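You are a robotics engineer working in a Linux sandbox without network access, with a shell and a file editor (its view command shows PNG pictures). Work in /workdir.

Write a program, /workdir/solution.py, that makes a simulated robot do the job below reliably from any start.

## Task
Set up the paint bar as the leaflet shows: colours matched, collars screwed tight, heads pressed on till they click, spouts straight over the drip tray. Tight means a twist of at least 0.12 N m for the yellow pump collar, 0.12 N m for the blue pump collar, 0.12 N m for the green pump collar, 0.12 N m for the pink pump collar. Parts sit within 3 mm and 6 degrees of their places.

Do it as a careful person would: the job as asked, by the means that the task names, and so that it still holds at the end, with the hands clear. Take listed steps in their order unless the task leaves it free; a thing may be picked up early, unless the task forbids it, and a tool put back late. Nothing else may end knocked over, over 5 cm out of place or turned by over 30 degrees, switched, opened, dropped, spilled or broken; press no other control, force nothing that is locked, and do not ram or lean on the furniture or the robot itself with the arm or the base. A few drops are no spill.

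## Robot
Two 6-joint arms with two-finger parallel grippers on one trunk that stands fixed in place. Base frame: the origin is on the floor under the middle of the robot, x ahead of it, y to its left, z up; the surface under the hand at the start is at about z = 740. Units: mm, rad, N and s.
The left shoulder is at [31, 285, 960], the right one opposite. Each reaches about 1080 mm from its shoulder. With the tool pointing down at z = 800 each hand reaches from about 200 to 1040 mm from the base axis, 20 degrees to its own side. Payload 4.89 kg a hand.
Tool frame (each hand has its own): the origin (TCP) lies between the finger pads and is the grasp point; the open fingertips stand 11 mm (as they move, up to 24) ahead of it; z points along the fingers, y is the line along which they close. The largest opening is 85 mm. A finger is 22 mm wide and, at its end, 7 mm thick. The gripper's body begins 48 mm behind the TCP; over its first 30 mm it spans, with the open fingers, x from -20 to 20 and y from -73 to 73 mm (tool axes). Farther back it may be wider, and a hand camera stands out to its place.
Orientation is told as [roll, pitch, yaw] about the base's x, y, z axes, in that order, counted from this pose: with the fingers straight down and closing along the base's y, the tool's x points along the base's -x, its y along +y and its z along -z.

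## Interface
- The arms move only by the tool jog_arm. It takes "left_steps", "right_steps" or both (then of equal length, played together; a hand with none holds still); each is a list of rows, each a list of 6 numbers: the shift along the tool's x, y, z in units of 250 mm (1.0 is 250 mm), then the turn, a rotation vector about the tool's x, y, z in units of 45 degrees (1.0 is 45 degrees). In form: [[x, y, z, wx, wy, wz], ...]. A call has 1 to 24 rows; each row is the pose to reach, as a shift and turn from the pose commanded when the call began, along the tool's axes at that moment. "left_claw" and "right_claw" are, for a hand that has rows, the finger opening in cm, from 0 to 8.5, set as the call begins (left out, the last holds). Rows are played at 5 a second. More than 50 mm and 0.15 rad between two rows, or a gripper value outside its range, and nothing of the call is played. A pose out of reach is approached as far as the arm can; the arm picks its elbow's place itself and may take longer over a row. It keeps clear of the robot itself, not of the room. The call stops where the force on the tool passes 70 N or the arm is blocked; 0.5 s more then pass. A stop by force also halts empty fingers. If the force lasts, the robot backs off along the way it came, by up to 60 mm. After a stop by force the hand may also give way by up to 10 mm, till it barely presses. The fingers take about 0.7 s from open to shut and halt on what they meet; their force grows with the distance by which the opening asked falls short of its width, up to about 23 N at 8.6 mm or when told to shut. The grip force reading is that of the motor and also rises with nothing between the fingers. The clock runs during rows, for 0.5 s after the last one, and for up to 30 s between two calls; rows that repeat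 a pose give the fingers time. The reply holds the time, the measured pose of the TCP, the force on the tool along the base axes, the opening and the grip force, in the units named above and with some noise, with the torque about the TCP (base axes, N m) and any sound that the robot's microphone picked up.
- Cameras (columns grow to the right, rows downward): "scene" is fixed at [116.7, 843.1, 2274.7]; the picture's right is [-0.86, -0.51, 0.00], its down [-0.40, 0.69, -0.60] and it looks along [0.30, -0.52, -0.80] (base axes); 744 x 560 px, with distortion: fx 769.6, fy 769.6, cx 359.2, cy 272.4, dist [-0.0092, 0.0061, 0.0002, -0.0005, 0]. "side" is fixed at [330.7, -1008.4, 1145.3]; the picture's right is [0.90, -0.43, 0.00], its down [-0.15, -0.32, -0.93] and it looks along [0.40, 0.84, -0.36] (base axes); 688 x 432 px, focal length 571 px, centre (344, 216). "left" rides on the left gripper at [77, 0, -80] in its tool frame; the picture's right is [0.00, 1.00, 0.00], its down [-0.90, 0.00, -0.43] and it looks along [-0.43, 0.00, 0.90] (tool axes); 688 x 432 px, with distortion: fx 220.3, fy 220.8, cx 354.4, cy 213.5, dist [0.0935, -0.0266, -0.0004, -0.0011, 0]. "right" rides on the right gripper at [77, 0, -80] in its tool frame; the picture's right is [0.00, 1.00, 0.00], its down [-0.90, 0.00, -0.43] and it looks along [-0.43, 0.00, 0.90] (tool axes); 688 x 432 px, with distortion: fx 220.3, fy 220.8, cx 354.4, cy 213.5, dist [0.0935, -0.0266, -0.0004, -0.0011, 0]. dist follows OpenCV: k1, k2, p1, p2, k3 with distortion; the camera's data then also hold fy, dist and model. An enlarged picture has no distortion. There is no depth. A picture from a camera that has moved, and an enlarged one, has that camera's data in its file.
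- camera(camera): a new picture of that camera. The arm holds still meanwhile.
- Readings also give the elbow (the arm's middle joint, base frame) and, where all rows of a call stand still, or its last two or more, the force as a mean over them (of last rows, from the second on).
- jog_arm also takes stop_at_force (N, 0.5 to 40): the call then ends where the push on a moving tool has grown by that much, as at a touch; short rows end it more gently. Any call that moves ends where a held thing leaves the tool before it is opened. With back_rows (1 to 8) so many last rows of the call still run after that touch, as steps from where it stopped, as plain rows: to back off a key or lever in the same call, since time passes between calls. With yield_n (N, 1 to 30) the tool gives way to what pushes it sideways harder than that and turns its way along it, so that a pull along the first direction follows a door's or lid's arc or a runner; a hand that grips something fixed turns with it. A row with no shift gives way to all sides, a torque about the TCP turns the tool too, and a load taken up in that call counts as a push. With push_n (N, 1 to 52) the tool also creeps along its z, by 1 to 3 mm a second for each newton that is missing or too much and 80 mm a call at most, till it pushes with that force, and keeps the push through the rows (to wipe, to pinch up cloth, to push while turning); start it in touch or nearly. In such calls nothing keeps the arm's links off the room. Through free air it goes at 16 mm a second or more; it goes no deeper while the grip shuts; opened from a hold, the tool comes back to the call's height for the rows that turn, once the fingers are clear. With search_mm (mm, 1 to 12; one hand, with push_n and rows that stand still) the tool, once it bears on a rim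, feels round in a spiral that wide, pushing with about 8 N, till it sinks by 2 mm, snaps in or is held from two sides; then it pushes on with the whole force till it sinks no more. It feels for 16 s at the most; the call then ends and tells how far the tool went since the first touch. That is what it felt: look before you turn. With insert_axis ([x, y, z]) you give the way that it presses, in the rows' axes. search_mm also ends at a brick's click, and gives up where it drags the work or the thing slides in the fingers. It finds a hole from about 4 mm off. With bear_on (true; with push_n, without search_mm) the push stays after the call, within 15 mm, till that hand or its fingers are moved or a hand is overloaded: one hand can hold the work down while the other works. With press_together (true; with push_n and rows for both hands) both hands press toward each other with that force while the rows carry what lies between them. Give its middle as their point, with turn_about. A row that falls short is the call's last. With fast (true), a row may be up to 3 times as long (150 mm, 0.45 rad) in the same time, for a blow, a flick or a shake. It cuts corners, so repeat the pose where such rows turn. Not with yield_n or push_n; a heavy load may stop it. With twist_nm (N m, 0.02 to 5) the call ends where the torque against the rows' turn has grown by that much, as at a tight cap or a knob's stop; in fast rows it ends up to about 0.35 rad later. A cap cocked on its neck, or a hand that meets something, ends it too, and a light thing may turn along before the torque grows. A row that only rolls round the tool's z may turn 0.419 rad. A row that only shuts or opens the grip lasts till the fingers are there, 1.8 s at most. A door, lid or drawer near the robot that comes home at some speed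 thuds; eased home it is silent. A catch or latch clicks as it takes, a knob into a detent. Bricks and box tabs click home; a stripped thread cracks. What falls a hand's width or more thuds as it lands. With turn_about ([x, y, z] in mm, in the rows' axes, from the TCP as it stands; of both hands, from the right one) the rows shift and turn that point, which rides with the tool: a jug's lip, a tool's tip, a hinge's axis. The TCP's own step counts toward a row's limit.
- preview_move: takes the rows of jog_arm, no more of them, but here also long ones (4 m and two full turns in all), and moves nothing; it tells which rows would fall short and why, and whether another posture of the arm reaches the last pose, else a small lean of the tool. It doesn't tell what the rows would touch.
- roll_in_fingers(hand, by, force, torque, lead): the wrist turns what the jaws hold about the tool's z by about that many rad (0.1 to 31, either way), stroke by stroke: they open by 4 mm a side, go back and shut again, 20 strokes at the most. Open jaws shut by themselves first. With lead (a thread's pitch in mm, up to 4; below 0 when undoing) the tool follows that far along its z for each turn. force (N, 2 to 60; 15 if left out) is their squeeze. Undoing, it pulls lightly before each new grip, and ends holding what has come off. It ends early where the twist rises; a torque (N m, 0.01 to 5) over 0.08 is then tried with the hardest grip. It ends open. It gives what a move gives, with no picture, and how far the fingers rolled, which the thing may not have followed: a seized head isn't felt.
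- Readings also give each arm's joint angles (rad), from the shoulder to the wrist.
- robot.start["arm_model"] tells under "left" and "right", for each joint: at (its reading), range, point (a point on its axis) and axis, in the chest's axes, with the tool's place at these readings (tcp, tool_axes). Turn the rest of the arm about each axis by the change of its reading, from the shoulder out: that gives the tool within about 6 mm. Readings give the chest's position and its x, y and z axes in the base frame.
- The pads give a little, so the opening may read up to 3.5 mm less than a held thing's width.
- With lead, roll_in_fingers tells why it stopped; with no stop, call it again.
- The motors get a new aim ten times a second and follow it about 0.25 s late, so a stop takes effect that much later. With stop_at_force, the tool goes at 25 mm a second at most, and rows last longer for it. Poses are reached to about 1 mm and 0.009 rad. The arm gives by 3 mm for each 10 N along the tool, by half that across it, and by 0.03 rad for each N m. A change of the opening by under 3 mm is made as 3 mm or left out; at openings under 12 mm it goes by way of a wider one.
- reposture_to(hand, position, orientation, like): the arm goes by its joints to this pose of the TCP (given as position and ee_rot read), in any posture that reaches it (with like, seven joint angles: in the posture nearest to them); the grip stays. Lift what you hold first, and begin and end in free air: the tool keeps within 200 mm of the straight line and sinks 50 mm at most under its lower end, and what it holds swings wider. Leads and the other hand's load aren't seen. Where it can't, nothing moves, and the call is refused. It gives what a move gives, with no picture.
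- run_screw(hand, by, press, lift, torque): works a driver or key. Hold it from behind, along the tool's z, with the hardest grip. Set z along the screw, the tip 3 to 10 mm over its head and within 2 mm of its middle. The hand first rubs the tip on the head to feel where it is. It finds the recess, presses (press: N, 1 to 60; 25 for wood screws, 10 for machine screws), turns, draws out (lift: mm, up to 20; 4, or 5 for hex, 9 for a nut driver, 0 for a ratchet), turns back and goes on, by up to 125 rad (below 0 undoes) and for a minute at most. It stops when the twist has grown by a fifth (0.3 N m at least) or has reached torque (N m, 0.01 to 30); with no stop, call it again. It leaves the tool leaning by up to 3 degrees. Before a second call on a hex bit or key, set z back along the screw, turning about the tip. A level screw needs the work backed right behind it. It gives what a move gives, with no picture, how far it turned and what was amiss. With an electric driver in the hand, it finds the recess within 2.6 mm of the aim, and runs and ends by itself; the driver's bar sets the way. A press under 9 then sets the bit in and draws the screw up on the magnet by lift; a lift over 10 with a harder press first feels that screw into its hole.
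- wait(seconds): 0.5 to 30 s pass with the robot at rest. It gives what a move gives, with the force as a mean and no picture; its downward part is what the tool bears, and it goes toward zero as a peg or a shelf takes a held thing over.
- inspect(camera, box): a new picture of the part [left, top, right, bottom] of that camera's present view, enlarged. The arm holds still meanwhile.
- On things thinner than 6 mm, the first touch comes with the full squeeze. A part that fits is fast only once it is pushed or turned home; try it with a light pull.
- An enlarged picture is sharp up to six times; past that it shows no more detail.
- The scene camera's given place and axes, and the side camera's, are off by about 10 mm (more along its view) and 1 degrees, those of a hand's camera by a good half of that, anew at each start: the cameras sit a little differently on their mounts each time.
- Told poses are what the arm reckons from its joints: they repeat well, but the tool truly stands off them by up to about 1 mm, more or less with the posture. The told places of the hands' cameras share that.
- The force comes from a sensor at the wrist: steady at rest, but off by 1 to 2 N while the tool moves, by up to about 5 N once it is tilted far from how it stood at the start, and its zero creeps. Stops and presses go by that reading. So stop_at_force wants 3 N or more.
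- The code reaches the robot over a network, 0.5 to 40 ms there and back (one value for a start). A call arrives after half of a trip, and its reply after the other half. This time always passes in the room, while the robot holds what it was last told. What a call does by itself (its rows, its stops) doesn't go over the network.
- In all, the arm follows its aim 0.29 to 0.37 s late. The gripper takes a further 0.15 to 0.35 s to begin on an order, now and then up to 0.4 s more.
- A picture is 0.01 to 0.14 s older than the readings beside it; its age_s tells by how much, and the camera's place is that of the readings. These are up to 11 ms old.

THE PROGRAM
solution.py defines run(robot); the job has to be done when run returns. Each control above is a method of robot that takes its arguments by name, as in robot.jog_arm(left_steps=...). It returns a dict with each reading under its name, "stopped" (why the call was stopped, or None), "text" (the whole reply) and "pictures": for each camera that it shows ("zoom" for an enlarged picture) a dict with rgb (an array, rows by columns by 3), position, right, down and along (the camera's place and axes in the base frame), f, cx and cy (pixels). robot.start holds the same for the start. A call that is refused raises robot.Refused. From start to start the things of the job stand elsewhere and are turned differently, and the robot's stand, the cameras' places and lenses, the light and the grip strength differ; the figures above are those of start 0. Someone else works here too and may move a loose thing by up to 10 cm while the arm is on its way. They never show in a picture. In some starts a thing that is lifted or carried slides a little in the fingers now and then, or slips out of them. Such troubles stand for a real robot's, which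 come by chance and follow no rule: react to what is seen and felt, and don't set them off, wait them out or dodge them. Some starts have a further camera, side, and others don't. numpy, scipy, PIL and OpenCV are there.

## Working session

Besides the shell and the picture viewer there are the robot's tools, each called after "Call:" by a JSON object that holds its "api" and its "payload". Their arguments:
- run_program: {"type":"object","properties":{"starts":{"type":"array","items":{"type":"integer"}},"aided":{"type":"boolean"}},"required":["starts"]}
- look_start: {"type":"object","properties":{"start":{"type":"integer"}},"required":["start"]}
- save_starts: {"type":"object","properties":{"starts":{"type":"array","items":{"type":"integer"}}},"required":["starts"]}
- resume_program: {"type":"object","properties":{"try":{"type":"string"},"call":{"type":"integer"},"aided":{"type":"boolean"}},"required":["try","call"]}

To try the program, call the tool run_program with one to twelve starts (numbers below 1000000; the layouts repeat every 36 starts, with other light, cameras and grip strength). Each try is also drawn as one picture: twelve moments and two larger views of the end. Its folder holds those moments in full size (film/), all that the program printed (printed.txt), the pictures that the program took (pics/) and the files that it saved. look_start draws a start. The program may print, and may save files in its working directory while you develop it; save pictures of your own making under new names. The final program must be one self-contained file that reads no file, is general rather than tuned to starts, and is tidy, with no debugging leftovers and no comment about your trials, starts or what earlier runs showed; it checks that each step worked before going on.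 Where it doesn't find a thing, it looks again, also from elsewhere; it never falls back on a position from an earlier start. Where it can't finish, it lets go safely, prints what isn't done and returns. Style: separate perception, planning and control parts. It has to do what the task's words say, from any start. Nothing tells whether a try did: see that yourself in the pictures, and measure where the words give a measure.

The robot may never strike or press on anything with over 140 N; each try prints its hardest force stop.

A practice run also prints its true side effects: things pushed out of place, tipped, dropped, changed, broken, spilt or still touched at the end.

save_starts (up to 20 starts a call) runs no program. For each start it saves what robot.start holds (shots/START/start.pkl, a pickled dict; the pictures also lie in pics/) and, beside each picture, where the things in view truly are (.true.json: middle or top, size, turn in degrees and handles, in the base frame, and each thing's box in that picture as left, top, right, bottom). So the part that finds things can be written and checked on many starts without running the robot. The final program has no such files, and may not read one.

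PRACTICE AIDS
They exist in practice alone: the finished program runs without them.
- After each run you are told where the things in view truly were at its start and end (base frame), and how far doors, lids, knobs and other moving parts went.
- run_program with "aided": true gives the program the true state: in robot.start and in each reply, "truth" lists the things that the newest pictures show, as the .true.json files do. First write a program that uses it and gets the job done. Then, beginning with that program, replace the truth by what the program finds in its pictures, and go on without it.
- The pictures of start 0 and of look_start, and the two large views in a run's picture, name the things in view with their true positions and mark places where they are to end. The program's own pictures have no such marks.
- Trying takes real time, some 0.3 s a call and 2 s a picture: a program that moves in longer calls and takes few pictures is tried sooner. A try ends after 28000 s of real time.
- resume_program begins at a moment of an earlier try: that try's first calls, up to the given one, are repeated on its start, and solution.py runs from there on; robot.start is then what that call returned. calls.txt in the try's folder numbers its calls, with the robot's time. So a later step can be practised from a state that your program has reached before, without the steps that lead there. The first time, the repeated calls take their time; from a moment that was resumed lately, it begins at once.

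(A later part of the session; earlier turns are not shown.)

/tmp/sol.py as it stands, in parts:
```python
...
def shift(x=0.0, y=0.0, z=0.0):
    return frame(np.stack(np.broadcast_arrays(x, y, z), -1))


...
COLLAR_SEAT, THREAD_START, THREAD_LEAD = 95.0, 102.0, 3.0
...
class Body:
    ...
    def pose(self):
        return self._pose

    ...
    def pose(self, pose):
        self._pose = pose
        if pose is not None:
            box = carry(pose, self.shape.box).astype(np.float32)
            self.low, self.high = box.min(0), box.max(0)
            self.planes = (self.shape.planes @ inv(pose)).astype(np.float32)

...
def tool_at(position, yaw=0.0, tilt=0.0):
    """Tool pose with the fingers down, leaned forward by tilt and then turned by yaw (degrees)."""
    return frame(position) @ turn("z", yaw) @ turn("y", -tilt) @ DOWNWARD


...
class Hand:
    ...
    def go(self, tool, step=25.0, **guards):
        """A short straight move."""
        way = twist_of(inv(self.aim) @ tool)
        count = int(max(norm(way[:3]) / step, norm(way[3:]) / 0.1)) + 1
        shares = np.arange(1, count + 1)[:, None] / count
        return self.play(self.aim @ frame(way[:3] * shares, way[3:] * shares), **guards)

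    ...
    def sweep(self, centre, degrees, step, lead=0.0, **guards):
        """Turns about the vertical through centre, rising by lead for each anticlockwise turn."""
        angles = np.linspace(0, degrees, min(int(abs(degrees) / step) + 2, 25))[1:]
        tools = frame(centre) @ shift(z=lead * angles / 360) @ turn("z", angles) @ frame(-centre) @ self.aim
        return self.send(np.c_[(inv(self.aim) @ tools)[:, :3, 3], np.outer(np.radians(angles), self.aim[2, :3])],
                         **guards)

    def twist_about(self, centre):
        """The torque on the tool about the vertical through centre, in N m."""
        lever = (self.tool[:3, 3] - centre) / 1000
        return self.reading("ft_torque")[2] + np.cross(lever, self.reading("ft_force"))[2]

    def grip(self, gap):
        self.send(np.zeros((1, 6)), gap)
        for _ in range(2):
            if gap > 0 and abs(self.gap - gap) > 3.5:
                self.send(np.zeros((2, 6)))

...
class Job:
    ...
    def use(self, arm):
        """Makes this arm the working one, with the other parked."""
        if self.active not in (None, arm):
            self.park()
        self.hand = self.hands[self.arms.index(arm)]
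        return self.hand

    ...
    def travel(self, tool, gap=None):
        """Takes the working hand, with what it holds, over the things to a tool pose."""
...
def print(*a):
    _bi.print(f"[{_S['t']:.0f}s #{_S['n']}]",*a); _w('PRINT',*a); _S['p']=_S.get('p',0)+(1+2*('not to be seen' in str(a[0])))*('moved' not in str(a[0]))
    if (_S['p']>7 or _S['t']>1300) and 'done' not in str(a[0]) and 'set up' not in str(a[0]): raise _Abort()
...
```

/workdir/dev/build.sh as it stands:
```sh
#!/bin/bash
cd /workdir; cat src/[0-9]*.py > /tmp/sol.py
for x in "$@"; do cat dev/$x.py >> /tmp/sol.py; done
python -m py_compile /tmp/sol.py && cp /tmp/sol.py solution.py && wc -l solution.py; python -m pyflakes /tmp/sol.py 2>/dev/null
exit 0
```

```bash
cd /workdir; dev/build.sh; awk 'length>120' solution.py | wc -l; grep -n "truth\|open(\|pickle" solution.py; cp solution.py /tmp/sol_035.py
```

```text
2320 solution.py
0
```

Call:
{"api": "run_program", "payload": {"starts": [2016,2017,2018,2019,2020,2021,2022,2023,2024,2025,2026,2027]}}

```text
start 2016: the program ran to its end; ended at 817 s after 447 calls; force stops 0; side effects: none; picture: runs/035_start2016/film.png
truly, at the start (base frame, mm): drip tray middle [916.0, 260.0, 750.0], turned 158.0 degrees; square yellow bottle middle [686.0, 373.0, 789.0], turned 140.0 degrees; square blue bottle middle [536.0, 6.0, 789.0], turned 24.0 degrees; square green bottle middle [584.0, 188.0, 789.0], turned 142.0 degrees; square pink bottle middle [497.0, 175.0, 789.0], turned -153.0 degrees; yellow pump collar middle [830.0, -557.0, 756.0], turned 59.0 degrees; yellow pump head middle [637.0, -582.0, 750.0], turned -6.0 degrees; blue pump collar middle [872.0, -55.0, 756.0], turned 105.0 degrees; blue pump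 head middle [547.0, -279.0, 750.0], turned 91.0 degrees; green pump collar middle [751.0, -423.0, 756.0], turned -52.0 degrees; green pump head middle [643.0, -270.0, 750.0], turned -83.0 degrees; pink pump collar middle [494.0, -341.0, 756.0], turned 169.0 degrees; pink pump head middle [901.0, -411.0, 750.0], turned 174.0 degrees; pump holder middle [772.0, -364.0, 780.0], turned -71.0 degrees; paint bar stand middle [709.0, -40.0, 758.0], turned -90.0 degrees
truly, at the end (base frame, mm): drip tray middle [673.0, -41.0, 759.0], turned 90.0 degrees; square yellow bottle middle [741.0, 77.0, 797.0], turned 90.0 degrees; square blue bottle middle [741.0, -2.0, 797.0], turned 0.0 degrees; square green bottle middle [741.0, -79.0, 797.0], turned 179.0 degrees; square pink bottle middle [741.0, -157.0, 797.0], turned 180.0 degrees; yellow pump collar middle [741.0, 77.0, 818.0], turned -56.0 degrees; yellow pump head middle [718.0, 77.0, 872.0], turned -90.0 degrees; blue pump collar middle [741.0, -2.0, 818.0], turned -84.0 degrees; blue pump head middle [718.0, -2.0, 873.0], turned -90.0 degrees; green pump collar middle [741.0, -79.0, 818.0], turned 8.0 degrees; green pump head middle [717.0, -79.0, 872.0], turned -90.0 degrees; pink pump collar middle [741.0, -157.0, 818.0], turned -84.0 degrees; pink pump head middle [718.0, -157.0, 872.0], turned -90.0 degrees
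the left hand was stopped on its way: stopped in row 4 (left hand): the held thing left the tool; the commanded pose is now the measured one
something has moved at the green pump
the right hand was stopped on its way: stopped in row 6 (right hand): the held thing left the tool; the commanded pose is now the measured one
The paint bar is set up.

start 2017: the program ran to its end; ended at 834 s after 436 calls; force stops 0; side effects: none; picture: runs/035_start2017/film.png
truly, at the start (base frame, mm): drip tray middle [734.0, 251.0, 750.0], turned 14.0 degrees; square yellow bottle middle [588.0, 417.0, 789.0], turned -117.0 degrees; square blue bottle middle [677.0, 423.0, 789.0], turned -33.0 degrees; square green bottle middle [708.0, 516.0, 789.0], turned 23.0 degrees; square pink bottle middle [965.0, 363.0, 789.0], turned 78.0 degrees; yellow pump collar middle [938.0, -492.0, 756.0], turned -118.0 degrees; yellow pump head middle [664.0, -524.0, 750.0], turned -105.0 degrees; blue pump collar middle [784.0, -484.0, 756.0], turned 167.0 degrees; blue pump head middle [645.0, -432.0, 750.0], turned -163.0 degrees; green pump collar middle [627.0, -238.0, 756.0], turned -120.0 degrees; green pump head middle [901.0, -89.0, 750.0], turned 51.0 degrees; pink pump collar middle [937.0, -257.0, 756.0], turned 83.0 degrees; pink pump head middle [661.0, -332.0, 750.0], turned -141.0 degrees; paint bar stand middle [759.0, 10.0, 758.0], turned -90.0 degrees; pump holder middle [856.0, -345.0, 780.0], turned -89.0 degrees
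truly, at the end (base frame, mm): drip tray middle [723.0, 10.0, 759.0], turned -90.0 degrees; square yellow bottle middle [791.0, 127.0, 797.0], turned 180.0 degrees; square blue bottle middle [791.0, 49.0, 797.0], turned -91.0 degrees; square green bottle middle [791.0, -29.0, 797.0], turned -1.0 degrees; square pink bottle middle [791.0, -107.0, 797.0], turned 90.0 degrees; yellow pump collar middle [791.0, 127.0, 818.0], turned 6.0 degrees; yellow pump head middle [767.0, 127.0, 872.0], turned -90.0 degrees; blue pump collar middle [791.0, 49.0, 818.0], turned -57.0 degrees; blue pump head middle [768.0, 49.0, 872.0], turned -90.0 degrees; green pump collar middle [791.0, -29.0, 818.0], turned 155.0 degrees; green pump head middle [768.0, -29.0, 872.0], turned -90.0 degrees; pink pump collar middle [791.0, -107.0, 818.0], turned -81.0 degrees; pink pump head middle [768.0, -107.0, 872.0], turned -90.0 degrees
The paint bar is set up.

start 2018: the program ran to its end; ended at 786 s after 424 calls; force stops 0; side effects: none; picture: runs/035_start2018/film.png
truly, at the start (base frame, mm): drip tray middle [633.0, 172.0, 750.0], turned 2.0 degrees; square yellow bottle middle [752.0, 343.0, 789.0], turned 76.0 degrees; square blue bottle middle [472.0, 57.0, 789.0], turned -116.0 degrees; square green bottle middle [614.0, 395.0, 789.0], turned -168.0 degrees; square pink bottle middle [560.0, 283.0, 789.0], turned 44.0 degrees; yellow pump collar middle [819.0, -245.0, 756.0], turned 7.0 degrees; yellow pump head middle [412.0, -251.0, 750.0], turned 146.0 degrees; blue pump collar middle [552.0, -95.0, 757.0], turned -115.0 degrees; blue pump head middle [477.0, -457.0, 750.0], turned -53.0 degrees; green pump collar middle [652.0, -343.0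, 756.0], turned -39.0 degrees; green pump head middle [424.0, -84.0, 750.0], turned -31.0 degrees; pink pump collar middle [809.0, -536.0, 756.0], turned -1.0 degrees; pink pump head middle [658.0, -442.0, 750.0], turned 117.0 degrees; pump holder middle [749.0, -375.0, 780.0], turned -90.0 degrees; paint bar stand middle [659.0, -40.0, 758.0], turned -90.0 degrees
truly, at the end (base frame, mm): drip tray middle [622.0, -39.0, 759.0], turned 90.0 degrees; square yellow bottle middle [691.0, 77.0, 797.0], turned 90.0 degrees; square blue bottle middle [691.0, -1.0, 797.0], turned -90.0 degrees; square green bottle middle [691.0, -79.0, 797.0], turned 179.0 degrees; square pink bottle middle [691.0, -157.0, 797.0], turned -1.0 degrees; yellow pump collar middle [691.0, 77.0, 818.0], turned -7.0 degrees; yellow pump head middle [667.0, 77.0, 872.0], turned -90.0 degrees; blue pump collar middle [691.0, -1.0, 818.0], turned 141.0 degrees; blue pump head middle [667.0, -1.0, 872.0], turned -90.0 degrees; green pump collar middle [691.0, -79.0, 818.0], turned -114.0 degrees; green pump head middle [667.0, -79.0, 872.0], turned -90.0 degrees; pink pump collar middle [691.0, -157.0, 818.0], turned -115.0 degrees; pink pump head middle [667.0, -157.0, 872.0], turned -90.0 degrees; pump holder middle [749.0, -375.0, 780.0], turned -90.0 degrees
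The paint bar is set up.

start 2019: the program ran to its end; ended at 752 s after 405 calls; force stops 0; side effects: none; picture: runs/035_start2019/film.png
truly, at the start (base frame, mm): drip tray middle [814.0, 176.0, 750.0], turned 3.0 degrees; square yellow bottle middle [849.0, 410.0, 789.0], turned 154.0 degrees; square blue bottle middle [653.0, 353.0, 789.0], turned -71.0 degrees; square green bottle middle [773.0, 290.0, 789.0], turned -94.0 degrees; square pink bottle middle [904.0, 275.0, 789.0], turned -149.0 degrees; yellow pump collar middle [770.0, -240.0, 756.0], turned -64.0 degrees; yellow pump head middle [660.0, -556.0, 750.0], turned 49.0 degrees; blue pump collar middle [609.0, -508.0, 756.0], turned -179.0 degrees; blue pump head middle [705.0, -319.0, 750.0], turned -94.0 degrees; green pump collar middle [602.0, -316.0, 756.0], turned 113.0 degrees; green pump head middle [611.0, -407.0, 750.0], turned -119.0 degrees; pink pump collar middle [845.0, -58.0, 756.0], turned -26.0 degrees; pink pump head middle [529.0, -118.0, 750.0], turned 64.0 degrees; paint bar stand middle [709.0, -40.0, 758.0], turned -90.0 degrees; pump holder middle [799.0, -375.0, 780.0], turned -90.0 degrees
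truly, at the end (base frame, mm): drip tray middle [673.0, -40.0, 759.0], turned -90.0 degrees; square yellow bottle middle [741.0, 77.0, 797.0], turned 89.0 degrees; square blue bottle middle [741.0, -1.0, 797.0], turned -90.0 degrees; square green bottle middle [741.0, -79.0, 797.0], turned -90.0 degrees; square pink bottle middle [741.0, -157.0, 797.0], turned 179.0 degrees; yellow pump collar middle [741.0, 77.0, 818.0], turned 21.0 degrees; yellow pump head middle [717.0, 77.0, 872.0], turned -90.0 degrees; blue pump collar middle [741.0, -1.0, 818.0], turned -54.0 degrees; blue pump head middle [718.0, -1.0, 872.0], turned -90.0 degrees; green pump collar middle [741.0, -79.0, 818.0], turned -53.0 degrees; green pump head middle [717.0, -79.0, 872.0], turned -90.0 degrees; pink pump collar middle [741.0, -157.0, 818.0], turned -84.0 degrees; pink pump head middle [717.0, -157.0, 872.0], turned -90.0 degrees
The paint bar is set up.

start 2020: the program ran to its end; ended at 968 s after 519 calls; force stops 0; side effects: none; picture: runs/035_start2020/film.png
truly, at the start (base frame, mm): drip tray middle [802.0, 278.0, 750.0], turned -3.0 degrees; square yellow bottle middle [828.0, 451.0, 789.0], turned -105.0 degrees; square blue bottle middle [785.0, 368.0, 789.0], turned 179.0 degrees; square green bottle middle [611.0, 389.0, 789.0], turned 58.0 degrees; square pink bottle middle [919.0, 391.0, 789.0], turned 102.0 degrees; yellow pump collar middle [1015.0, -449.0, 756.0], turned 150.0 degrees; yellow pump head middle [725.0, -268.0, 750.0], turned 130.0 degrees; blue pump collar middle [903.0, -236.0, 764.0], turned 100.0 degrees; blue pump head middle [746.0, -399.0, 750.0], turned 134.0 degrees; green pump collar middle [884.0, -418.0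, 756.0], turned -12.0 degrees; green pump head middle [961.0, -20.0, 750.0], turned -130.0 degrees; pink pump collar middle [890.0, -340.0, 756.0], turned -139.0 degrees; pink pump head middle [972.0, -142.0, 750.0], turned -85.0 degrees
truly, at the end (base frame, mm): drip tray middle [774.0, 59.0, 759.0], turned 90.0 degrees; square yellow bottle middle [841.0, 176.0, 797.0], turned -180.0 degrees; square blue bottle middle [841.0, 98.0, 797.0], turned -180.0 degrees; square green bottle middle [841.0, 21.0, 797.0], turned -1.0 degrees; square pink bottle middle [841.0, -58.0, 797.0], turned 90.0 degrees; yellow pump collar middle [841.0, 176.0, 818.0], turned -25.0 degrees; yellow pump head middle [817.0, 176.0, 872.0], turned -90.0 degrees; blue pump collar middle [841.0, 98.0, 818.0], turned 170.0 degrees; blue pump head middle [817.0, 98.0, 872.0], turned -90.0 degrees; green pump collar middle [841.0, 21.0, 818.0], turned -174.0 degrees; green pump head middle [817.0, 21.0, 872.0], turned -90.0 degrees; pink pump collar middle [841.0, -58.0, 818.0], turned -83.0 degrees; pink pump head middle [817.0, -58.0, 872.0], turned -90.0 degrees
the left hand was stopped on its way: stopped in row 7 (left hand): the held thing left the tool; the commanded pose is now the measured one
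something has moved at the green bottle
the left hand was stopped on its way: stopped in row 1 (left hand): the held thing left the tool; the commanded pose is now the measured one
the yellow pump is not seen at its place
the tray has slipped out
the blue head is not seen at its place
The paint bar is set up.

start 2021: the program ran to its end; ended at 878 s after 458 calls; force stops 0; side effects: none; picture: runs/035_start2021/film.png
truly, at the start (base frame, mm): drip tray middle [902.0, 17.0, 750.0], turned 82.0 degrees; square yellow bottle middle [826.0, 361.0, 789.0], turned -126.0 degrees; square blue bottle middle [603.0, 133.0, 789.0], turned 155.0 degrees; square green bottle middle [643.0, 408.0, 789.0], turned -166.0 degrees; square pink bottle middle [547.0, -40.0, 789.0], turned -90.0 degrees; yellow pump collar middle [657.0, -388.0, 756.0], turned -117.0 degrees; yellow pump head middle [552.0, -122.0, 750.0], turned -46.0 degrees; blue pump collar middle [922.0, -175.0, 756.0], turned 176.0 degrees; blue pump head middle [561.0, -485.0, 750.0], turned 73.0 degrees; green pump collar middle [900.0, -532.0, 756.0], turned 58.0 degrees; green pump head middle [767.0, -366.0, 750.0], turned 143.0 degrees; pink pump collar middle [947.0, -421.0, 756.0], turned -96.0 degrees; pink pump head middle [894.0, -590.0, 750.0], turned -78.0 degrees; pump holder middle [849.0, -425.0, 780.0], turned -90.0 degrees; paint bar stand middle [759.0, -90.0, 758.0], turned -90.0 degrees
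truly, at the end (base frame, mm): drip tray middle [724.0, -89.0, 759.0], turned -90.0 degrees; square yellow bottle middle [791.0, 27.0, 797.0], turned 179.0 degrees; square blue bottle middle [791.0, -52.0, 797.0], turned -180.0 degrees; square green bottle middle [791.0, -129.0, 797.0], turned -180.0 degrees; square pink bottle middle [791.0, -207.0, 797.0], turned -90.0 degrees; yellow pump collar middle [791.0, 27.0, 818.0], turned 4.0 degrees; yellow pump head middle [768.0, 27.0, 872.0], turned -90.0 degrees; blue pump collar middle [791.0, -52.0, 818.0], turned -54.0 degrees; blue pump head middle [767.0, -52.0, 872.0], turned -90.0 degrees; green pump collar middle [791.0, -129.0, 818.0], turned -50.0 degrees; green pump head middle [768.0, -130.0, 872.0], turned -90.0 degrees; pink pump collar middle [791.0, -207.0, 818.0], turned 0.0 degrees; pink pump head middle [767.0, -207.0, 872.0], turned -90.0 degrees
something has moved at the pink head
something has moved at the yellow head
The paint bar is set up.

start 2022: the program ran to its end; ended at 852 s after 480 calls; force stops 0; side effects: none; picture: runs/035_start2022/film.png
truly, at the start (base frame, mm): drip tray middle [937.0, 173.0, 750.0], turned -4.0 degrees; square yellow bottle middle [713.0, 205.0, 789.0], turned -47.0 degrees; square blue bottle middle [740.0, 304.0, 789.0], turned -57.0 degrees; square green bottle middle [559.0, 266.0, 789.0], turned 109.0 degrees; square pink bottle middle [900.0, 369.0, 789.0], turned -76.0 degrees; yellow pump collar middle [934.0, -446.0, 756.0], turned 55.0 degrees; yellow pump head middle [542.0, -303.0, 750.0], turned 179.0 degrees; blue pump collar middle [913.0, -186.0, 756.0], turned 93.0 degrees; blue pump head middle [718.0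, -644.0, 750.0], turned -49.0 degrees; green pump collar middle [801.0, -610.0, 756.0], turned 58.0 degrees; green pump head middle [627.0, -45.0, 750.0], turned -120.0 degrees; pink pump collar middle [747.0, -316.0, 756.0], turned -174.0 degrees; pink pump head middle [550.0, -203.0, 750.0], turned 159.0 degrees; pump holder middle [852.0, -472.0, 780.0], turned -102.0 degrees; paint bar stand middle [759.0, -90.0, 758.0], turned -90.0 degrees
truly, at the end (base frame, mm): drip tray middle [722.0, -89.0, 759.0], turned 90.0 degrees; square yellow bottle middle [791.0, 27.0, 797.0], turned -90.0 degrees; square blue bottle middle [791.0, -51.0, 797.0], turned -90.0 degrees; square green bottle middle [791.0, -129.0, 797.0], turned 89.0 degrees; square pink bottle middle [791.0, -207.0, 797.0], turned -90.0 degrees; yellow pump collar middle [791.0, 27.0, 818.0], turned 169.0 degrees; yellow pump head middle [768.0, 27.0, 872.0], turned -90.0 degrees; blue pump collar middle [791.0, -51.0, 818.0], turned -108.0 degrees; blue pump head middle [768.0, -51.0, 872.0], turned -91.0 degrees; green pump collar middle [791.0, -129.0, 818.0], turned 26.0 degrees; green pump head middle [768.0, -129.0, 872.0], turned -90.0 degrees; pink pump collar middle [791.0, -207.0, 818.0], turned 3.0 degrees; pink pump head middle [767.0, -207.0, 872.0], turned -90.0 degrees
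the right hand was stopped on its way: stopped in row 8 (right hand): the held thing left the tool; the commanded pose is now the measured one
the right hand was stopped on its way: stopped in row 5 (right hand): the held thing left the tool; the commanded pose is now the measured one
something has moved at the green pump
the green pump is not seen at its place
The paint bar is set up.

start 2023: the program ran to its end; ended at 948 s after 507 calls; force stops 0; side effects: none; picture: runs/035_start2023/film.png
truly, at the start (base frame, mm): drip tray middle [656.0, 182.0, 750.0], turned -4.0 degrees; square yellow bottle middle [810.0, 438.0, 789.0], turned 2.0 degrees; square blue bottle middle [454.0, 199.0, 789.0], turned -57.0 degrees; square green bottle middle [649.0, 269.0, 789.0], turned -23.0 degrees; square pink bottle middle [751.0, 304.0, 789.0], turned -148.0 degrees; yellow pump collar middle [506.0, -440.0, 756.0], turned 114.0 degrees; yellow pump head middle [930.0, -372.0, 750.0], turned 75.0 degrees; blue pump collar middle [629.0, -533.0, 756.0], turned -24.0 degrees; blue pump head middle [494.0, -266.0, 750.0], turned 13.0 degrees; green pump collar middle [758.0, -333.0, 756.0], turned -27.0 degrees; green pump head middle [753.0, -16.0, 750.0], turned -30.0 degrees; pink pump collar middle [819.0, -513.0, 756.0], turned 175.0 degrees; pink pump head middle [774.0, -108.0, 750.0], turned 42.0 degrees; paint bar stand middle [609.0, -40.0, 758.0], turned -90.0 degrees; pump holder middle [686.0, -377.0, 780.0], turned -86.0 degrees; leaflet middle [923.0, -70.0, 873.0], turned -90.0 degrees
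truly, at the end (base frame, mm): drip tray middle [573.0, -39.0, 759.0], turned 90.0 degrees; square yellow bottle middle [641.0, 77.0, 797.0], turned -1.0 degrees; square blue bottle middle [641.0, -1.0, 797.0], turned -1.0 degrees; square green bottle middle [641.0, -79.0, 797.0], turned -91.0 degrees; square pink bottle middle [641.0, -157.0, 797.0], turned 180.0 degrees; yellow pump collar middle [641.0, 77.0, 818.0], turned -54.0 degrees; yellow pump head middle [618.0, 77.0, 872.0], turned -90.0 degrees; blue pump collar middle [641.0, -1.0, 818.0], turned -168.0 degrees; blue pump head middle [618.0, -1.0, 872.0], turned -90.0 degrees; green pump collar middle [641.0, -79.0, 818.0], turned -81.0 degrees; green pump head middle [618.0, -79.0, 872.0], turned -90.0 degrees; pink pump collar middle [641.0, -157.0, 818.0], turned -144.0 degrees; pink pump head middle [618.0, -157.0, 872.0], turned -90.0 degrees; pump holder middle [686.0, -377.0, 780.0], turned -86.0 degrees
the left hand was stopped on its way: stopped in row 7 (left hand): the held thing left the tool; the commanded pose is now the measured one
the right hand was stopped on its way: stopped in row 5 (right hand): the held thing left the tool; the commanded pose is now the measured one
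the fingers missed the pink head
the right hand was stopped on its way: stopped in row 7 (right hand): the held thing left the tool; the commanded pose is now the measured one
The paint bar is set up.

start 2024: the program ran to its end; ended at 922 s after 468 calls; force stops 0; side effects: none; picture: runs/035_start2024/film.png
truly, at the start (base frame, mm): drip tray middle [947.0, 170.0, 750.0], turned 88.0 degrees; square yellow bottle middle [685.0, 463.0, 789.0], turned -60.0 degrees; square blue bottle middle [921.0, 442.0, 789.0], turned -112.0 degrees; square green bottle middle [805.0, 259.0, 789.0], turned -72.0 degrees; square pink bottle middle [1020.0, 335.0, 789.0], turned -101.0 degrees; yellow pump collar middle [977.0, -499.0, 756.0], turned -17.0 degrees; yellow pump head middle [959.0, -31.0, 750.0], turned -72.0 degrees; blue pump collar middle [822.0, -310.0, 756.0], turned -126.0 degrees; blue pump head middle [573.0, -384.0, 750.0], turned 22.0 degrees; green pump collar middle [761.0, -319.0, 756.0], turned 168.0 degrees; green pump head middle [632.0, -65.0, 750.0], turned -47.0 degrees; pink pump collar middle [846.0, -445.0, 756.0], turned -3.0 degrees; pink pump head middle [983.0, -399.0, 750.0], turned 44.0 degrees; pump holder middle [884.0, -372.0, 780.0], turned -78.0 degrees; paint bar stand middle [809.0, 10.0, 758.0], turned -90.0 degrees
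truly, at the end (base frame, mm): drip tray middle [773.0, 9.0, 759.0], turned 90.0 degrees; square yellow bottle middle [841.0, 127.0, 797.0], turned -90.0 degrees; square blue bottle middle [841.0, 49.0, 797.0], turned 179.0 degrees; square green bottle middle [841.0, -30.0, 797.0], turned -91.0 degrees; square pink bottle middle [841.0, -107.0, 797.0], turned -91.0 degrees; yellow pump collar middle [841.0, 127.0, 818.0], turned -139.0 degrees; yellow pump head middle [817.0, 127.0, 872.0], turned -90.0 degrees; blue pump collar middle [841.0, 49.0, 818.0], turned -83.0 degrees; blue pump head middle [817.0, 49.0, 872.0], turned -90.0 degrees; green pump collar middle [841.0, -30.0, 818.0], turned -52.0 degrees; green pump head middle [818.0, -30.0, 872.0], turned -90.0 degrees; pink pump collar middle [841.0, -107.0, 818.0], turned 15.0 degrees; pink pump head middle [817.0, -108.0, 872.0], turned -90.0 degrees
something has moved at the yellow pump
something has moved at the pink pump
the blue head is not seen at its place
The paint bar is set up.

start 2025: the program ran to its end; ended at 787 s after 421 calls; force stops 0; side effects: none; picture: runs/035_start2025/film.png
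truly, at the start (base frame, mm): drip tray middle [768.0, 341.0, 750.0], turned -1.0 degrees; square yellow bottle middle [675.0, 432.0, 789.0], turned 148.0 degrees; square blue bottle middle [466.0, 511.0, 789.0], turned 39.0 degrees; square green bottle middle [922.0, 452.0, 789.0], turned -35.0 degrees; square pink bottle middle [767.0, 568.0, 789.0], turned 162.0 degrees; yellow pump collar middle [709.0, -143.0, 756.0], turned -100.0 degrees; yellow pump head middle [521.0, -55.0, 750.0], turned 41.0 degrees; blue pump collar middle [793.0, 208.0, 756.0], turned 75.0 degrees; blue pump head middle [783.0, -420.0, 750.0], turned 176.0 degrees; green pump collar middle [701.0, -404.0, 756.0], turned -140.0 degrees; green pump head middle [803.0, -38.0, 750.0], turned -158.0 degrees; pink pump collar middle [672.0, -90.0, 756.0], turned 112.0 degrees; pink pump head middle [652.0, -327.0, 750.0], turned 16.0 degrees; paint bar stand middle [659.0, 110.0, 758.0], turned -90.0 degrees; pump holder middle [749.0, -225.0, 780.0], turned -90.0 degrees
truly, at the end (base frame, mm): drip tray middle [623.0, 109.0, 759.0], turned -90.0 degrees; square yellow bottle middle [691.0, 227.0, 797.0], turned 90.0 degrees; square blue bottle middle [691.0, 149.0, 797.0], turned -1.0 degrees; square green bottle middle [691.0, 71.0, 797.0], turned -90.0 degrees; square pink bottle middle [691.0, -7.0, 797.0], turned 89.0 degrees; yellow pump collar middle [691.0, 227.0, 818.0], turned 62.0 degrees; yellow pump head middle [668.0, 227.0, 872.0], turned -90.0 degrees; blue pump collar middle [691.0, 149.0, 818.0], turned -111.0 degrees; blue pump head middle [668.0, 149.0, 872.0], turned -90.0 degrees; green pump collar middle [691.0, 71.0, 818.0], turned 35.0 degrees; green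 pump head middle [668.0, 71.0, 872.0], turned -89.0 degrees; pink pump collar middle [691.0, -7.0, 818.0], turned -58.0 degrees; pink pump head middle [668.0, -7.0, 872.0], turned -90.0 degrees
The paint bar is set up.

start 2026: the program ran to its end; ended at 857 s after 464 calls; force stops 0; side effects: none; picture: runs/035_start2026/film.png
truly, at the start (base frame, mm): drip tray middle [695.0, 197.0, 750.0], turned 178.0 degrees; square yellow bottle middle [851.0, 426.0, 789.0], turned -61.0 degrees; square blue bottle middle [717.0, 493.0, 789.0], turned 110.0 degrees; square green bottle middle [580.0, 288.0, 789.0], turned -66.0 degrees; square pink bottle middle [942.0, 260.0, 789.0], turned -173.0 degrees; yellow pump collar middle [960.0, -334.0, 755.0], turned 167.0 degrees; yellow pump head middle [592.0, -501.0, 750.0], turned 6.0 degrees; blue pump collar middle [871.0, 34.0, 756.0], turned 151.0 degrees; blue pump head middle [925.0, -580.0, 750.0], turned 27.0 degrees; green pump collar middle [664.0, -557.0, 756.0], turned -35.0 degrees; green pump head middle [629.0, -87.0, 750.0], turned 114.0 degrees; pink pump collar middle [927.0, -412.0, 756.0], turned -87.0 degrees; pink pump head middle [711.0, -291.0, 750.0], turned 26.0 degrees; pump holder middle [873.0, -360.0, 780.0], turned -85.0 degrees; paint bar stand middle [759.0, -40.0, 758.0], turned -90.0 degrees
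truly, at the end (base frame, mm): drip tray middle [723.0, -41.0, 759.0], turned 90.0 degrees; square yellow bottle middle [791.0, 77.0, 797.0], turned -91.0 degrees; square blue bottle middle [791.0, -1.0, 797.0], turned 90.0 degrees; square green bottle middle [791.0, -79.0, 797.0], turned -91.0 degrees; square pink bottle middle [791.0, -157.0, 797.0], turned -180.0 degrees; yellow pump collar middle [791.0, 77.0, 818.0], turned 26.0 degrees; yellow pump head middle [768.0, 77.0, 872.0], turned -90.0 degrees; blue pump collar middle [791.0, -1.0, 818.0], turned -81.0 degrees; blue pump head middle [768.0, -1.0, 872.0], turned -90.0 degrees; green pump collar middle [791.0, -79.0, 818.0], turned 89.0 degrees; green pump head middle [768.0, -79.0, 872.0], turned -90.0 degrees; pink pump collar middle [791.0, -157.0, 818.0], turned 82.0 degrees; pink pump head middle [768.0, -157.0, 872.0], turned -90.0 degrees
something has moved at the yellow pump
The paint bar is set up.

start 2027: the program ran to its end; ended at 852 s after 463 calls; force stops 0; side effects: none; picture: runs/035_start2027/film.png
truly, at the start (base frame, mm): drip tray middle [547.0, 312.0, 750.0], turned -2.0 degrees; square yellow bottle middle [764.0, 321.0, 789.0], turned -110.0 degrees; square blue bottle middle [830.0, 403.0, 789.0], turned -78.0 degrees; square green bottle middle [604.0, 502.0, 789.0], turned -15.0 degrees; square pink bottle middle [533.0, 144.0, 789.0], turned 4.0 degrees; yellow pump collar middle [797.0, 26.0, 756.0], turned -118.0 degrees; yellow pump head middle [467.0, -131.0, 750.0], turned -99.0 degrees; blue pump collar middle [589.0, -447.0, 756.0], turned 13.0 degrees; blue pump head middle [458.0, -217.0, 750.0], turned -95.0 degrees; green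 pump collar middle [813.0, -181.0, 756.0], turned -20.0 degrees; green pump head middle [641.0, -299.0, 750.0], turned 17.0 degrees; pink pump collar middle [698.0, -318.0, 756.0], turned -143.0 degrees; pink pump head middle [870.0, -367.0, 750.0], turned 57.0 degrees; pump holder middle [749.0, -275.0, 780.0], turned -90.0 degrees; paint bar stand middle [659.0, 60.0, 758.0], turned -90.0 degrees; leaflet middle [979.0, 80.0, 873.0], turned -89.0 degrees
truly, at the end (base frame, mm): drip tray middle [622.0, 61.0, 759.0], turned -90.0 degrees; square yellow bottle middle [691.0, 177.0, 797.0], turned -91.0 degrees; square blue bottle middle [691.0, 98.0, 797.0], turned -90.0 degrees; square green bottle middle [691.0, 21.0, 797.0], turned -90.0 degrees; square pink bottle middle [691.0, -57.0, 797.0], turned 90.0 degrees; yellow pump collar middle [691.0, 177.0, 818.0], turned 140.0 degrees; yellow pump head middle [668.0, 177.0, 872.0], turned -91.0 degrees; blue pump collar middle [691.0, 98.0, 818.0], turned -81.0 degrees; blue pump head middle [667.0, 98.0, 872.0], turned -90.0 degrees; green pump collar middle [691.0, 21.0, 818.0], turned -86.0 degrees; green pump head middle [668.0, 21.0, 872.0], turned -90.0 degrees; pink pump collar middle [691.0, -57.0, 818.0], turned -63.0 degrees; pink pump head middle [668.0, -57.0, 872.0], turned -90.0 degrees
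the left hand was stopped on its way: stopped in row 11 (left hand): the held thing left the tool; the commanded pose is now the measured one
something has moved at the pink pump
something has moved at the tray
The paint bar is set up.
```

View /workdir/runs/035_start2020/film.png

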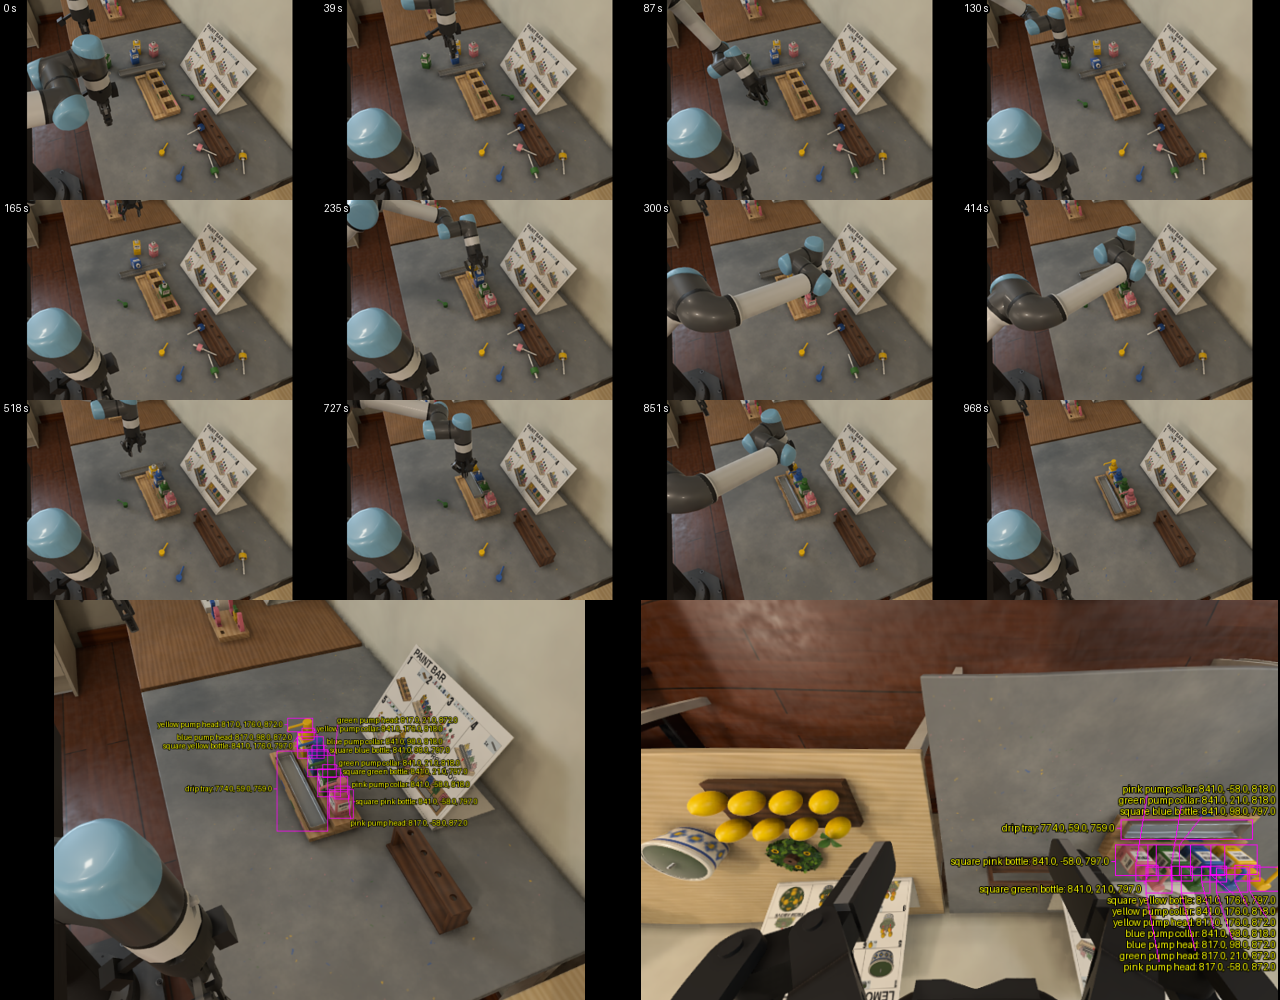

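```bash
cd /workdir; ls runs/035_start2020 runs/035_start2020/film; cat dev/hook.py; sed -n 1,5p runs/035_start2020/calls.txt | cut -c1-300; df -h /workdir | tail -1
```

```text
runs/035_start2020:
calls.txt
film
film.png
pics
printed.txt
solution.py

runs/035_start2020/film:
00_0s.png
01_39s.png
02_87s.png
03_130s.png
04_165s.png
05_235s.png
06_300s.png
07_414s.png
08_518s.png
09_727s.png
10_851s.png
11_968s.png


# ---------------- DEV HOOK ----------------
import pickle as _pk, time as _tm, traceback as _tb, functools as _ft, builtins as _bi
np.set_printoptions(precision=1,suppress=True,linewidth=200)
_F=open('trace.txt','w'); _LOG=[]; _S={'t':0,'n':0,'truth':{},'job':None,'depth':0,'t0':_tm.time()}
def _w(*a): _bi.print(f"{_S['t']:6.1f} #{_S['n']:3d}"+' '*_S['depth'],*a,file=_F,flush=True)
class _Abort(Exception): pass
def print(*a):
    _bi.print(f"[{_S['t']:.0f}s #{_S['n']}]",*a); _w('PRINT',*a); _S['p']=_S.get('p',0)+(1+2*('not to be seen' in str(a[0])))*('moved' not in str(a[0]))
    if (_S['p']>7 or _S['t']>1300) and 'done' not in str(a[0]) and 'set up' not in str(a[0]): raise _Abort()
def _fmt(a):
    if isinstance(a,Body): return a.name
    if isinstance(a,Transfer):
        return f"<{a.arm.name} w{a.grasp.width:.0f}/{a.grasp.opening:.0f} c{a.cost:.1f} place-lean {angle_between((a.goal@a.grasp.tool)[:3,2],-UP):.0f} exit {a.exit[-1][:3,3]} goal {a.goal[:3,3]}>"
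    if isinstance(a,np.ndarray) and a.shape==(4,4): t=twist_of(a); return f"{t[:3]}/{np.degrees(t[3:])}"
    if isinstance(a,(float,np.floating)): return f'{a:.2f}'
    if isinstance(a,(int,bool,np.bool_,type(None),str)): return str(a)
    return '.'
def _true(b):
    for n,t in _S['truth'].items():
        if (b.colour or '') in n and {'pump':'collar','stand':'bar stand'}.get(b.kind,b.kind) in n:
            c=carry(b.pose,np.array({'bottle':(0,0,49.5),'pump':(0,0,-25),'head':(23.5,0,10.2),'tray':(0,0,10),'stand':(0,0,18),'holder':(0,0,40)}.get(b.kind,(0,0,132))))[0]
            return f"est-true {c-t['centre']} true {t['centre']} yaw {t['yaw']} tilt {t['tilt']}"
    return ''
class _Proxy:
    def __init__(s,r): s._r=r; s.start=r.start; s.Refused=r.Refused; _S['truth'].update({t['name']:t for t in r.start.get('truth') or []})
    def __getattr__(s,name):
        def call(**k):
            r=getattr(s._r,name)(**k); _S['n']+=1; _S['t']=r.get('time',_S['t'])
            _S['truth'].update({t['name']:t for t in r.get('truth') or []})
            if name=='jog_arm':
                h='left' if 'left_steps' in k else 'right'; rows=np.array(k[h+'_steps'])
                ex=[l for l in r['text'].split('\n') if not l.startswith(('left','right','chest','time'))]
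                _w(' >',h[0],len(rows),{a:b for a,b in k.items() if 'steps' not in a and 'axis' not in a} or '',r[h+'_position'],np.degrees(r[h+'_ee_rot']),'F',r[h+'_ft_force'],'Tz',r[h+'_ft_torque'][2],'gap',r[h+'_finger_gap'],' | '.join(ex)[:150])
            return r
        return call
def _wrap(cls,name,after=None,quiet=False):
    f=getattr(cls,name)
    @_ft.wraps(f)
    def g(self,*a,**k):
        if not quiet: _w(name,*map(_fmt,a))
        _S['depth']+=1
        try: r=f(self,*a,**k)
        finally: _S['depth']-=1
        if after: after(self,r,*a)
        return r
    setattr(cls,name,g)
for _n in ('survey','look_for','pick','let_go','lay_down','relay','recover','line_up','insert','seat','screw','put_aside','set_down','withdraw','park','press','straighten','inspect','slide_holder','free','return_holder','bring_forward'):
    if hasattr(Job,_n): _wrap(Job,_n)
_ag=agreement
def agreement(b,v,s): _S['q']=_ag(b,v,s); return _S['q']
_fd=find
def find(*a): r=_fd(*a); _S['q']=r[0]; return r
def _after(tag):
    return lambda s,r,b,*a:_w(tag,b.name,_fmt(r),f"q={_S.get('q',0):.2f}",*((_fmt(b.pose),_true(b)) if b.pose is not None else ()))
_wrap(Scene,'locate',_after('locate'),True); _wrap(Scene,'confirm',_after('confirm'),True)
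_wrap(Scene,'in_hand',lambda s,r,b,v,held:_w('in_hand',b.name,f"q={_ag([b.at(v.tool@r)],[v],s.known):.2f}",*((_fmt(r@inv(held)),'d',r[:3,3]-held[:3,3],_true(b.at(v.tool@r))) if r is not None else ('LOST',))),True)
_wrap(Job,'turn_collar',lambda s,r,b,g,d,t,p:_w('stroke',d,'twist %.2f'%r,'z %.1f'%b.pose[2,3]),True)
_wrap(Scene,'note_seating',lambda s,r,b:_w('seating',b.name,r,np.array(s.misplacement(b))),True)
#,lambda s,r,b:_w('misplacement',b.name,np.array(r)),True)
_vi=View.__init__
def _view_init(self,camera,picture,tool,gap):
    _vi(self,camera,picture,tool,gap); j=_S['job']
    pic=dict(picture); pic['rgb']=cv2.imencode('.png',pic['rgb'])[1]
    _LOG.append(dict(n=_S['n'],hand='left' if j.hands[0].camera is camera else 'right',pic=pic,tool=tool,gap=gap,correction=camera.correction,gains=camera.gains,
        poses={b.name:b.pose for b in j.scene.known},truth=list(_S['truth'].values()),load=j.load and (j.load[0].name,j.load[2])))
    _w('view',len(_LOG)-1,'zoom %.1f'%self.zoom)
View.__init__=_view_init
_ji=Job.__init__
def _job_init(self,robot): _ji(self,robot); _S['job']=self
Job.__init__=_job_init
_run=run
def run(robot):
    try: _run(_Proxy(robot))
    except _Abort: _bi.print('ABORT')
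    except Exception: _bi.print(_tb.format_exc()[-900:]); _w(_tb.format_exc())
    finally:
        _pk.dump(_LOG,open('log.pkl','wb')); _bi.print('wall',round(_tm.time()-_S['t0']),'cpu',round(_tm.process_time()),'views',len(_LOG),'MB',__import__('resource').getrusage(0).ru_maxrss//1024)
_nt=Scene.note_turned_over
def _nto(s,h,v):
    sc=[refine([h],st,spread_of(h.at(st)),[v],s.known,FINE)[0] for st in (h.pose,h.pose@TURNED_OVER)]
    _w('sideup',h.name,'est tilt %.0f'%angle_between(h.pose[:3,2],UP),'same %.2f over %.2f'%tuple(sc),_true(h)); return _nt(s,h,v)
Scene.note_turned_over=_nto
1 2.3 s jog_arm
2 2.4 s camera
3 4.6 s jog_arm
4 4.7 s camera
5 7.8 s jog_arm
/dev/vda        252G   13G   69G  16% /
```

```bash
cd /workdir; cat > dev/undo.py <<'E'

# ---- dev experiment: after the job, turn each collar on and back in small steps and log the twist
_rh=Job.return_holder
def _undo(self):
    _rh(self); sc=self.scene
    for k,pump in enumerate(sc.pumps.values()):
        c=pump.pose[:3,3]; arm=self.arms[0] if c[1]>0 else self.arms[1]; h=self.use(arm)
        tool=tool_at(c)@shift(z=-14)
        self.travel(shift(z=70)@tool,46); h.go(tool,5,stop_at_force=6)
        z=h.twist_about(c); h.grip(0); out=[]
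        sign=1 if k%2==0 else -1
        for i in range(14):
            h.sweep(c,sign*1.5,2,THREAD_LEAD); t=h.twist_about(c)-z; out.append(f'{t:.2f}')
            if abs(t)>0.2 and sign<0: break
        _bi.print(pump.name,'undo' if sign>0 else 'on',f'gap {h.gap:.1f}',*out)
        h.grip(46); h.go(tool); h.go(shift(z=70)@tool)
Job.return_holder=_undo
E
dev/build.sh hook undo
```

```text
2421 solution.py
```

Call:
{"api": "run_program", "payload": {"starts": [197,215,219], "aided": true}}

```text
start 197: the program ran to its end; ended at 945 s after 509 calls; force stops 0; side effects: none; picture: runs/036_start197/film.png
truly, at the start (base frame, mm): drip tray middle [796.0, 142.0, 750.0], turned -100.0 degrees; square yellow bottle middle [628.0, 390.0, 789.0], turned 137.0 degrees; square blue bottle middle [449.0, 249.0, 789.0], turned 89.0 degrees; square green bottle middle [589.0, 480.0, 789.0], turned -68.0 degrees; square pink bottle middle [526.0, 114.0, 789.0], turned -87.0 degrees; yellow pump collar middle [464.0, -191.0, 756.0], turned 160.0 degrees; yellow pump head middle [644.0, -489.0, 750.0], turned -175.0 degrees; blue pump collar middle [543.0, -48.0, 756.0], turned 180.0 degrees; blue pump head middle [447.0, -449.0, 750.0], turned 12.0 degrees; green pump collar middle [600.0, -333.0, 756.0], turned -173.0 degrees; green pump head middle [837.0, -395.0, 750.0], turned 30.0 degrees; pink pump collar middle [610.0, -238.0, 756.0], turned 153.0 degrees; pink pump head middle [486.0, -250.0, 750.0], turned -108.0 degrees; pump holder middle [732.0, -311.0, 780.0], turned -89.0 degrees; paint bar stand middle [659.0, 10.0, 758.0], turned -90.0 degrees; leaflet middle [973.0, 19.0, 873.0], turned -89.0 degrees
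truly, at the end (base frame, mm): drip tray middle [622.0, 10.0, 759.0], turned 90.0 degrees; square yellow bottle middle [691.0, 127.0, 797.0], turned -89.0 degrees; square blue bottle middle [691.0, 49.0, 797.0], turned 88.0 degrees; square green bottle middle [691.0, -29.0, 797.0], turned -89.0 degrees; square pink bottle middle [691.0, -107.0, 797.0], turned -92.0 degrees; yellow pump collar middle [691.0, 127.0, 818.0], turned -65.0 degrees; yellow pump head middle [669.0, 118.0, 872.0], turned -69.0 degrees; blue pump collar middle [691.0, 49.0, 818.0], turned -86.0 degrees; blue pump head middle [667.0, 50.0, 873.0], turned -93.0 degrees; green pump collar middle [691.0, -29.0, 818.0], turned 27.0 degrees; green pump head middle [669.0, -38.0, 872.0], turned -69.0 degrees; pink pump collar middle [691.0, -107.0, 818.0], turned -84.0 degrees; pink pump head middle [667.0, -106.0, 872.0], turned -92.0 degrees; pump holder middle [732.0, -311.0, 780.0], turned -89.0 degrees
[110s #60] the left hand was stopped on its way: stopped in row 8 (left hand): the held thing left the tool; the commanded pose is now the measured one
[159s #88] the left hand was stopped on its way: stopped in row 2 (left hand): the held thing left the tool; the commanded pose is now the measured one
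[675s #353] the pink head is not seen at its place
yellow pump undo gap 32.8 -0.03 -0.22 -0.21 -0.20 -0.19 -0.17 -0.16 -0.17 -0.15 -0.13 -0.12 -0.11 -0.09 -0.09
blue pump on gap 31.9 0.05 0.15 0.20 0.14 0.16 0.22
green pump undo gap 32.8 -0.06 -0.21 -0.20 -0.20 -0.17 -0.16 -0.16 -0.14 -0.13 -0.10 -0.10 -0.10 -0.08 -0.06
pink pump on gap 32.3 0.19 0.21
[945s #509] The paint bar is set up.
wall 767 cpu 56 views 86 MB 184

start 215: the program ran to its end; ended at 923 s after 506 calls; force stops 0; side effects: none; picture: runs/036_start215/film.png
truly, at the start (base frame, mm): drip tray middle [834.0, 266.0, 750.0], turned 2.0 degrees; square yellow bottle middle [800.0, 478.0, 789.0], turned 30.0 degrees; square blue bottle middle [615.0, 358.0, 789.0], turned -149.0 degrees; square green bottle middle [915.0, 55.0, 789.0], turned -172.0 degrees; square pink bottle middle [936.0, 378.0, 789.0], turned 40.0 degrees; yellow pump collar middle [741.0, -243.0, 756.0], turned 77.0 degrees; yellow pump head middle [624.0, -3.0, 750.0], turned -146.0 degrees; blue pump collar middle [809.0, -480.0, 756.0], turned -104.0 degrees; blue pump head middle [641.0, -435.0, 750.0], turned -66.0 degrees; green pump collar middle [715.0, -328.0, 756.0], turned -44.0 degrees; green pump head middle [675.0, -513.0, 750.0], turned -178.0 degrees; pink pump collar middle [638.0, -246.0, 756.0], turned 49.0 degrees; pink pump head middle [948.0, -385.0, 750.0], turned -6.0 degrees; pump holder middle [849.0, -325.0, 780.0], turned -90.0 degrees; paint bar stand middle [759.0, 10.0, 758.0], turned -90.0 degrees
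truly, at the end (base frame, mm): drip tray middle [724.0, 10.0, 759.0], turned -90.0 degrees; square yellow bottle middle [791.0, 127.0, 797.0], turned 1.0 degrees; square blue bottle middle [791.0, 49.0, 797.0], turned -92.0 degrees; square green bottle middle [791.0, -29.0, 797.0], turned -179.0 degrees; square pink bottle middle [791.0, -107.0, 797.0], turned -2.0 degrees; yellow pump collar middle [791.0, 127.0, 818.0], turned -51.0 degrees; yellow pump head middle [769.0, 119.0, 872.0], turned -69.0 degrees; blue pump collar middle [791.0, 49.0, 818.0], turned -145.0 degrees; blue pump head middle [768.0, 50.0, 872.0], turned -93.0 degrees; green pump collar middle [791.0, -29.0, 818.0], turned -93.0 degrees; green pump head middle [769.0, -37.0, 872.0], turned -70.0 degrees; pink pump collar middle [791.0, -107.0, 818.0], turned -88.0 degrees; pink pump head middle [767.0, -107.0, 872.0], turned -91.0 degrees
[88s #46] the left hand was stopped on its way: stopped in row 7 (left hand): the held thing left the tool; the commanded pose is now the measured one
[154s #83] something has moved at the blue bottle
[692s #360] something has moved at the green head
[699s #366] the fingers missed the green head
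[713s #374] something has moved at the blue head
yellow pump undo gap 32.5 -0.05 -0.22 -0.20 -0.18 -0.18 -0.15 -0.14 -0.13 -0.13 -0.12 -0.11 -0.09 -0.09 -0.06
blue pump on gap 32.5 0.08 0.23
green pump undo gap 32.9 -0.02 -0.17 -0.19 -0.18 -0.17 -0.16 -0.14 -0.13 -0.12 -0.11 -0.09 -0.09 -0.07 -0.06
pink pump on gap 32.9 0.21
[923s #506] The paint bar is set up.
wall 737 cpu 55 views 89 MB 199

start 219: the program ran to its end; ended at 840 s after 475 calls; force stops 0; side effects: none; picture: runs/036_start219/film.png
truly, at the start (base frame, mm): drip tray middle [814.0, 176.0, 750.0], turned 3.0 degrees; square yellow bottle middle [849.0, 410.0, 789.0], turned 154.0 degrees; square blue bottle middle [653.0, 353.0, 789.0], turned -71.0 degrees; square green bottle middle [773.0, 290.0, 789.0], turned -94.0 degrees; square pink bottle middle [904.0, 275.0, 789.0], turned -149.0 degrees; yellow pump collar middle [770.0, -240.0, 756.0], turned -64.0 degrees; yellow pump head middle [660.0, -556.0, 750.0], turned 49.0 degrees; blue pump collar middle [609.0, -508.0, 756.0], turned -179.0 degrees; blue pump head middle [705.0, -319.0, 750.0], turned -94.0 degrees; green pump collar middle [602.0, -316.0, 756.0], turned 113.0 degrees; green pump head middle [611.0, -407.0, 750.0], turned -119.0 degrees; pink pump collar middle [845.0, -58.0, 756.0], turned -26.0 degrees; pink pump head middle [529.0, -118.0, 750.0], turned 64.0 degrees; paint bar stand middle [709.0, -40.0, 758.0], turned -90.0 degrees
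truly, at the end (base frame, mm): drip tray middle [674.0, -41.0, 759.0], turned -90.0 degrees; square yellow bottle middle [741.0, 77.0, 797.0], turned 90.0 degrees; square blue bottle middle [741.0, -1.0, 797.0], turned -92.0 degrees; square green bottle middle [741.0, -79.0, 797.0], turned -89.0 degrees; square pink bottle middle [741.0, -157.0, 797.0], turned 178.0 degrees; yellow pump collar middle [741.0, 77.0, 818.0], turned 54.0 degrees; yellow pump head middle [719.0, 68.0, 872.0], turned -69.0 degrees; blue pump collar middle [741.0, -1.0, 818.0], turned -59.0 degrees; blue pump head middle [718.0, 0.0, 872.0], turned -93.0 degrees; green pump collar middle [741.0, -79.0, 818.0], turned 12.0 degrees; green pump head middle [719.0, -87.0, 872.0], turned -69.0 degrees; pink pump collar middle [741.0, -157.0, 818.0], turned 10.0 degrees; pink pump head middle [717.0, -156.0, 872.0], turned -93.0 degrees
yellow pump undo gap 32.8 -0.13 -0.22 -0.21 -0.18 -0.19 -0.17 -0.15 -0.15 -0.13 -0.12 -0.11 -0.09 -0.09 -0.06
blue pump on gap 32.8 0.12 0.21
green pump undo gap 32.3 -0.02 -0.22 -0.20 -0.19 -0.17 -0.16 -0.15 -0.06 -0.12 -0.13 -0.11 -0.09 -0.08 -0.05
pink pump on gap 32.0 0.07 0.20
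[840s #475] The paint bar is set up.
wall 682 cpu 57 views 77 MB 176
```

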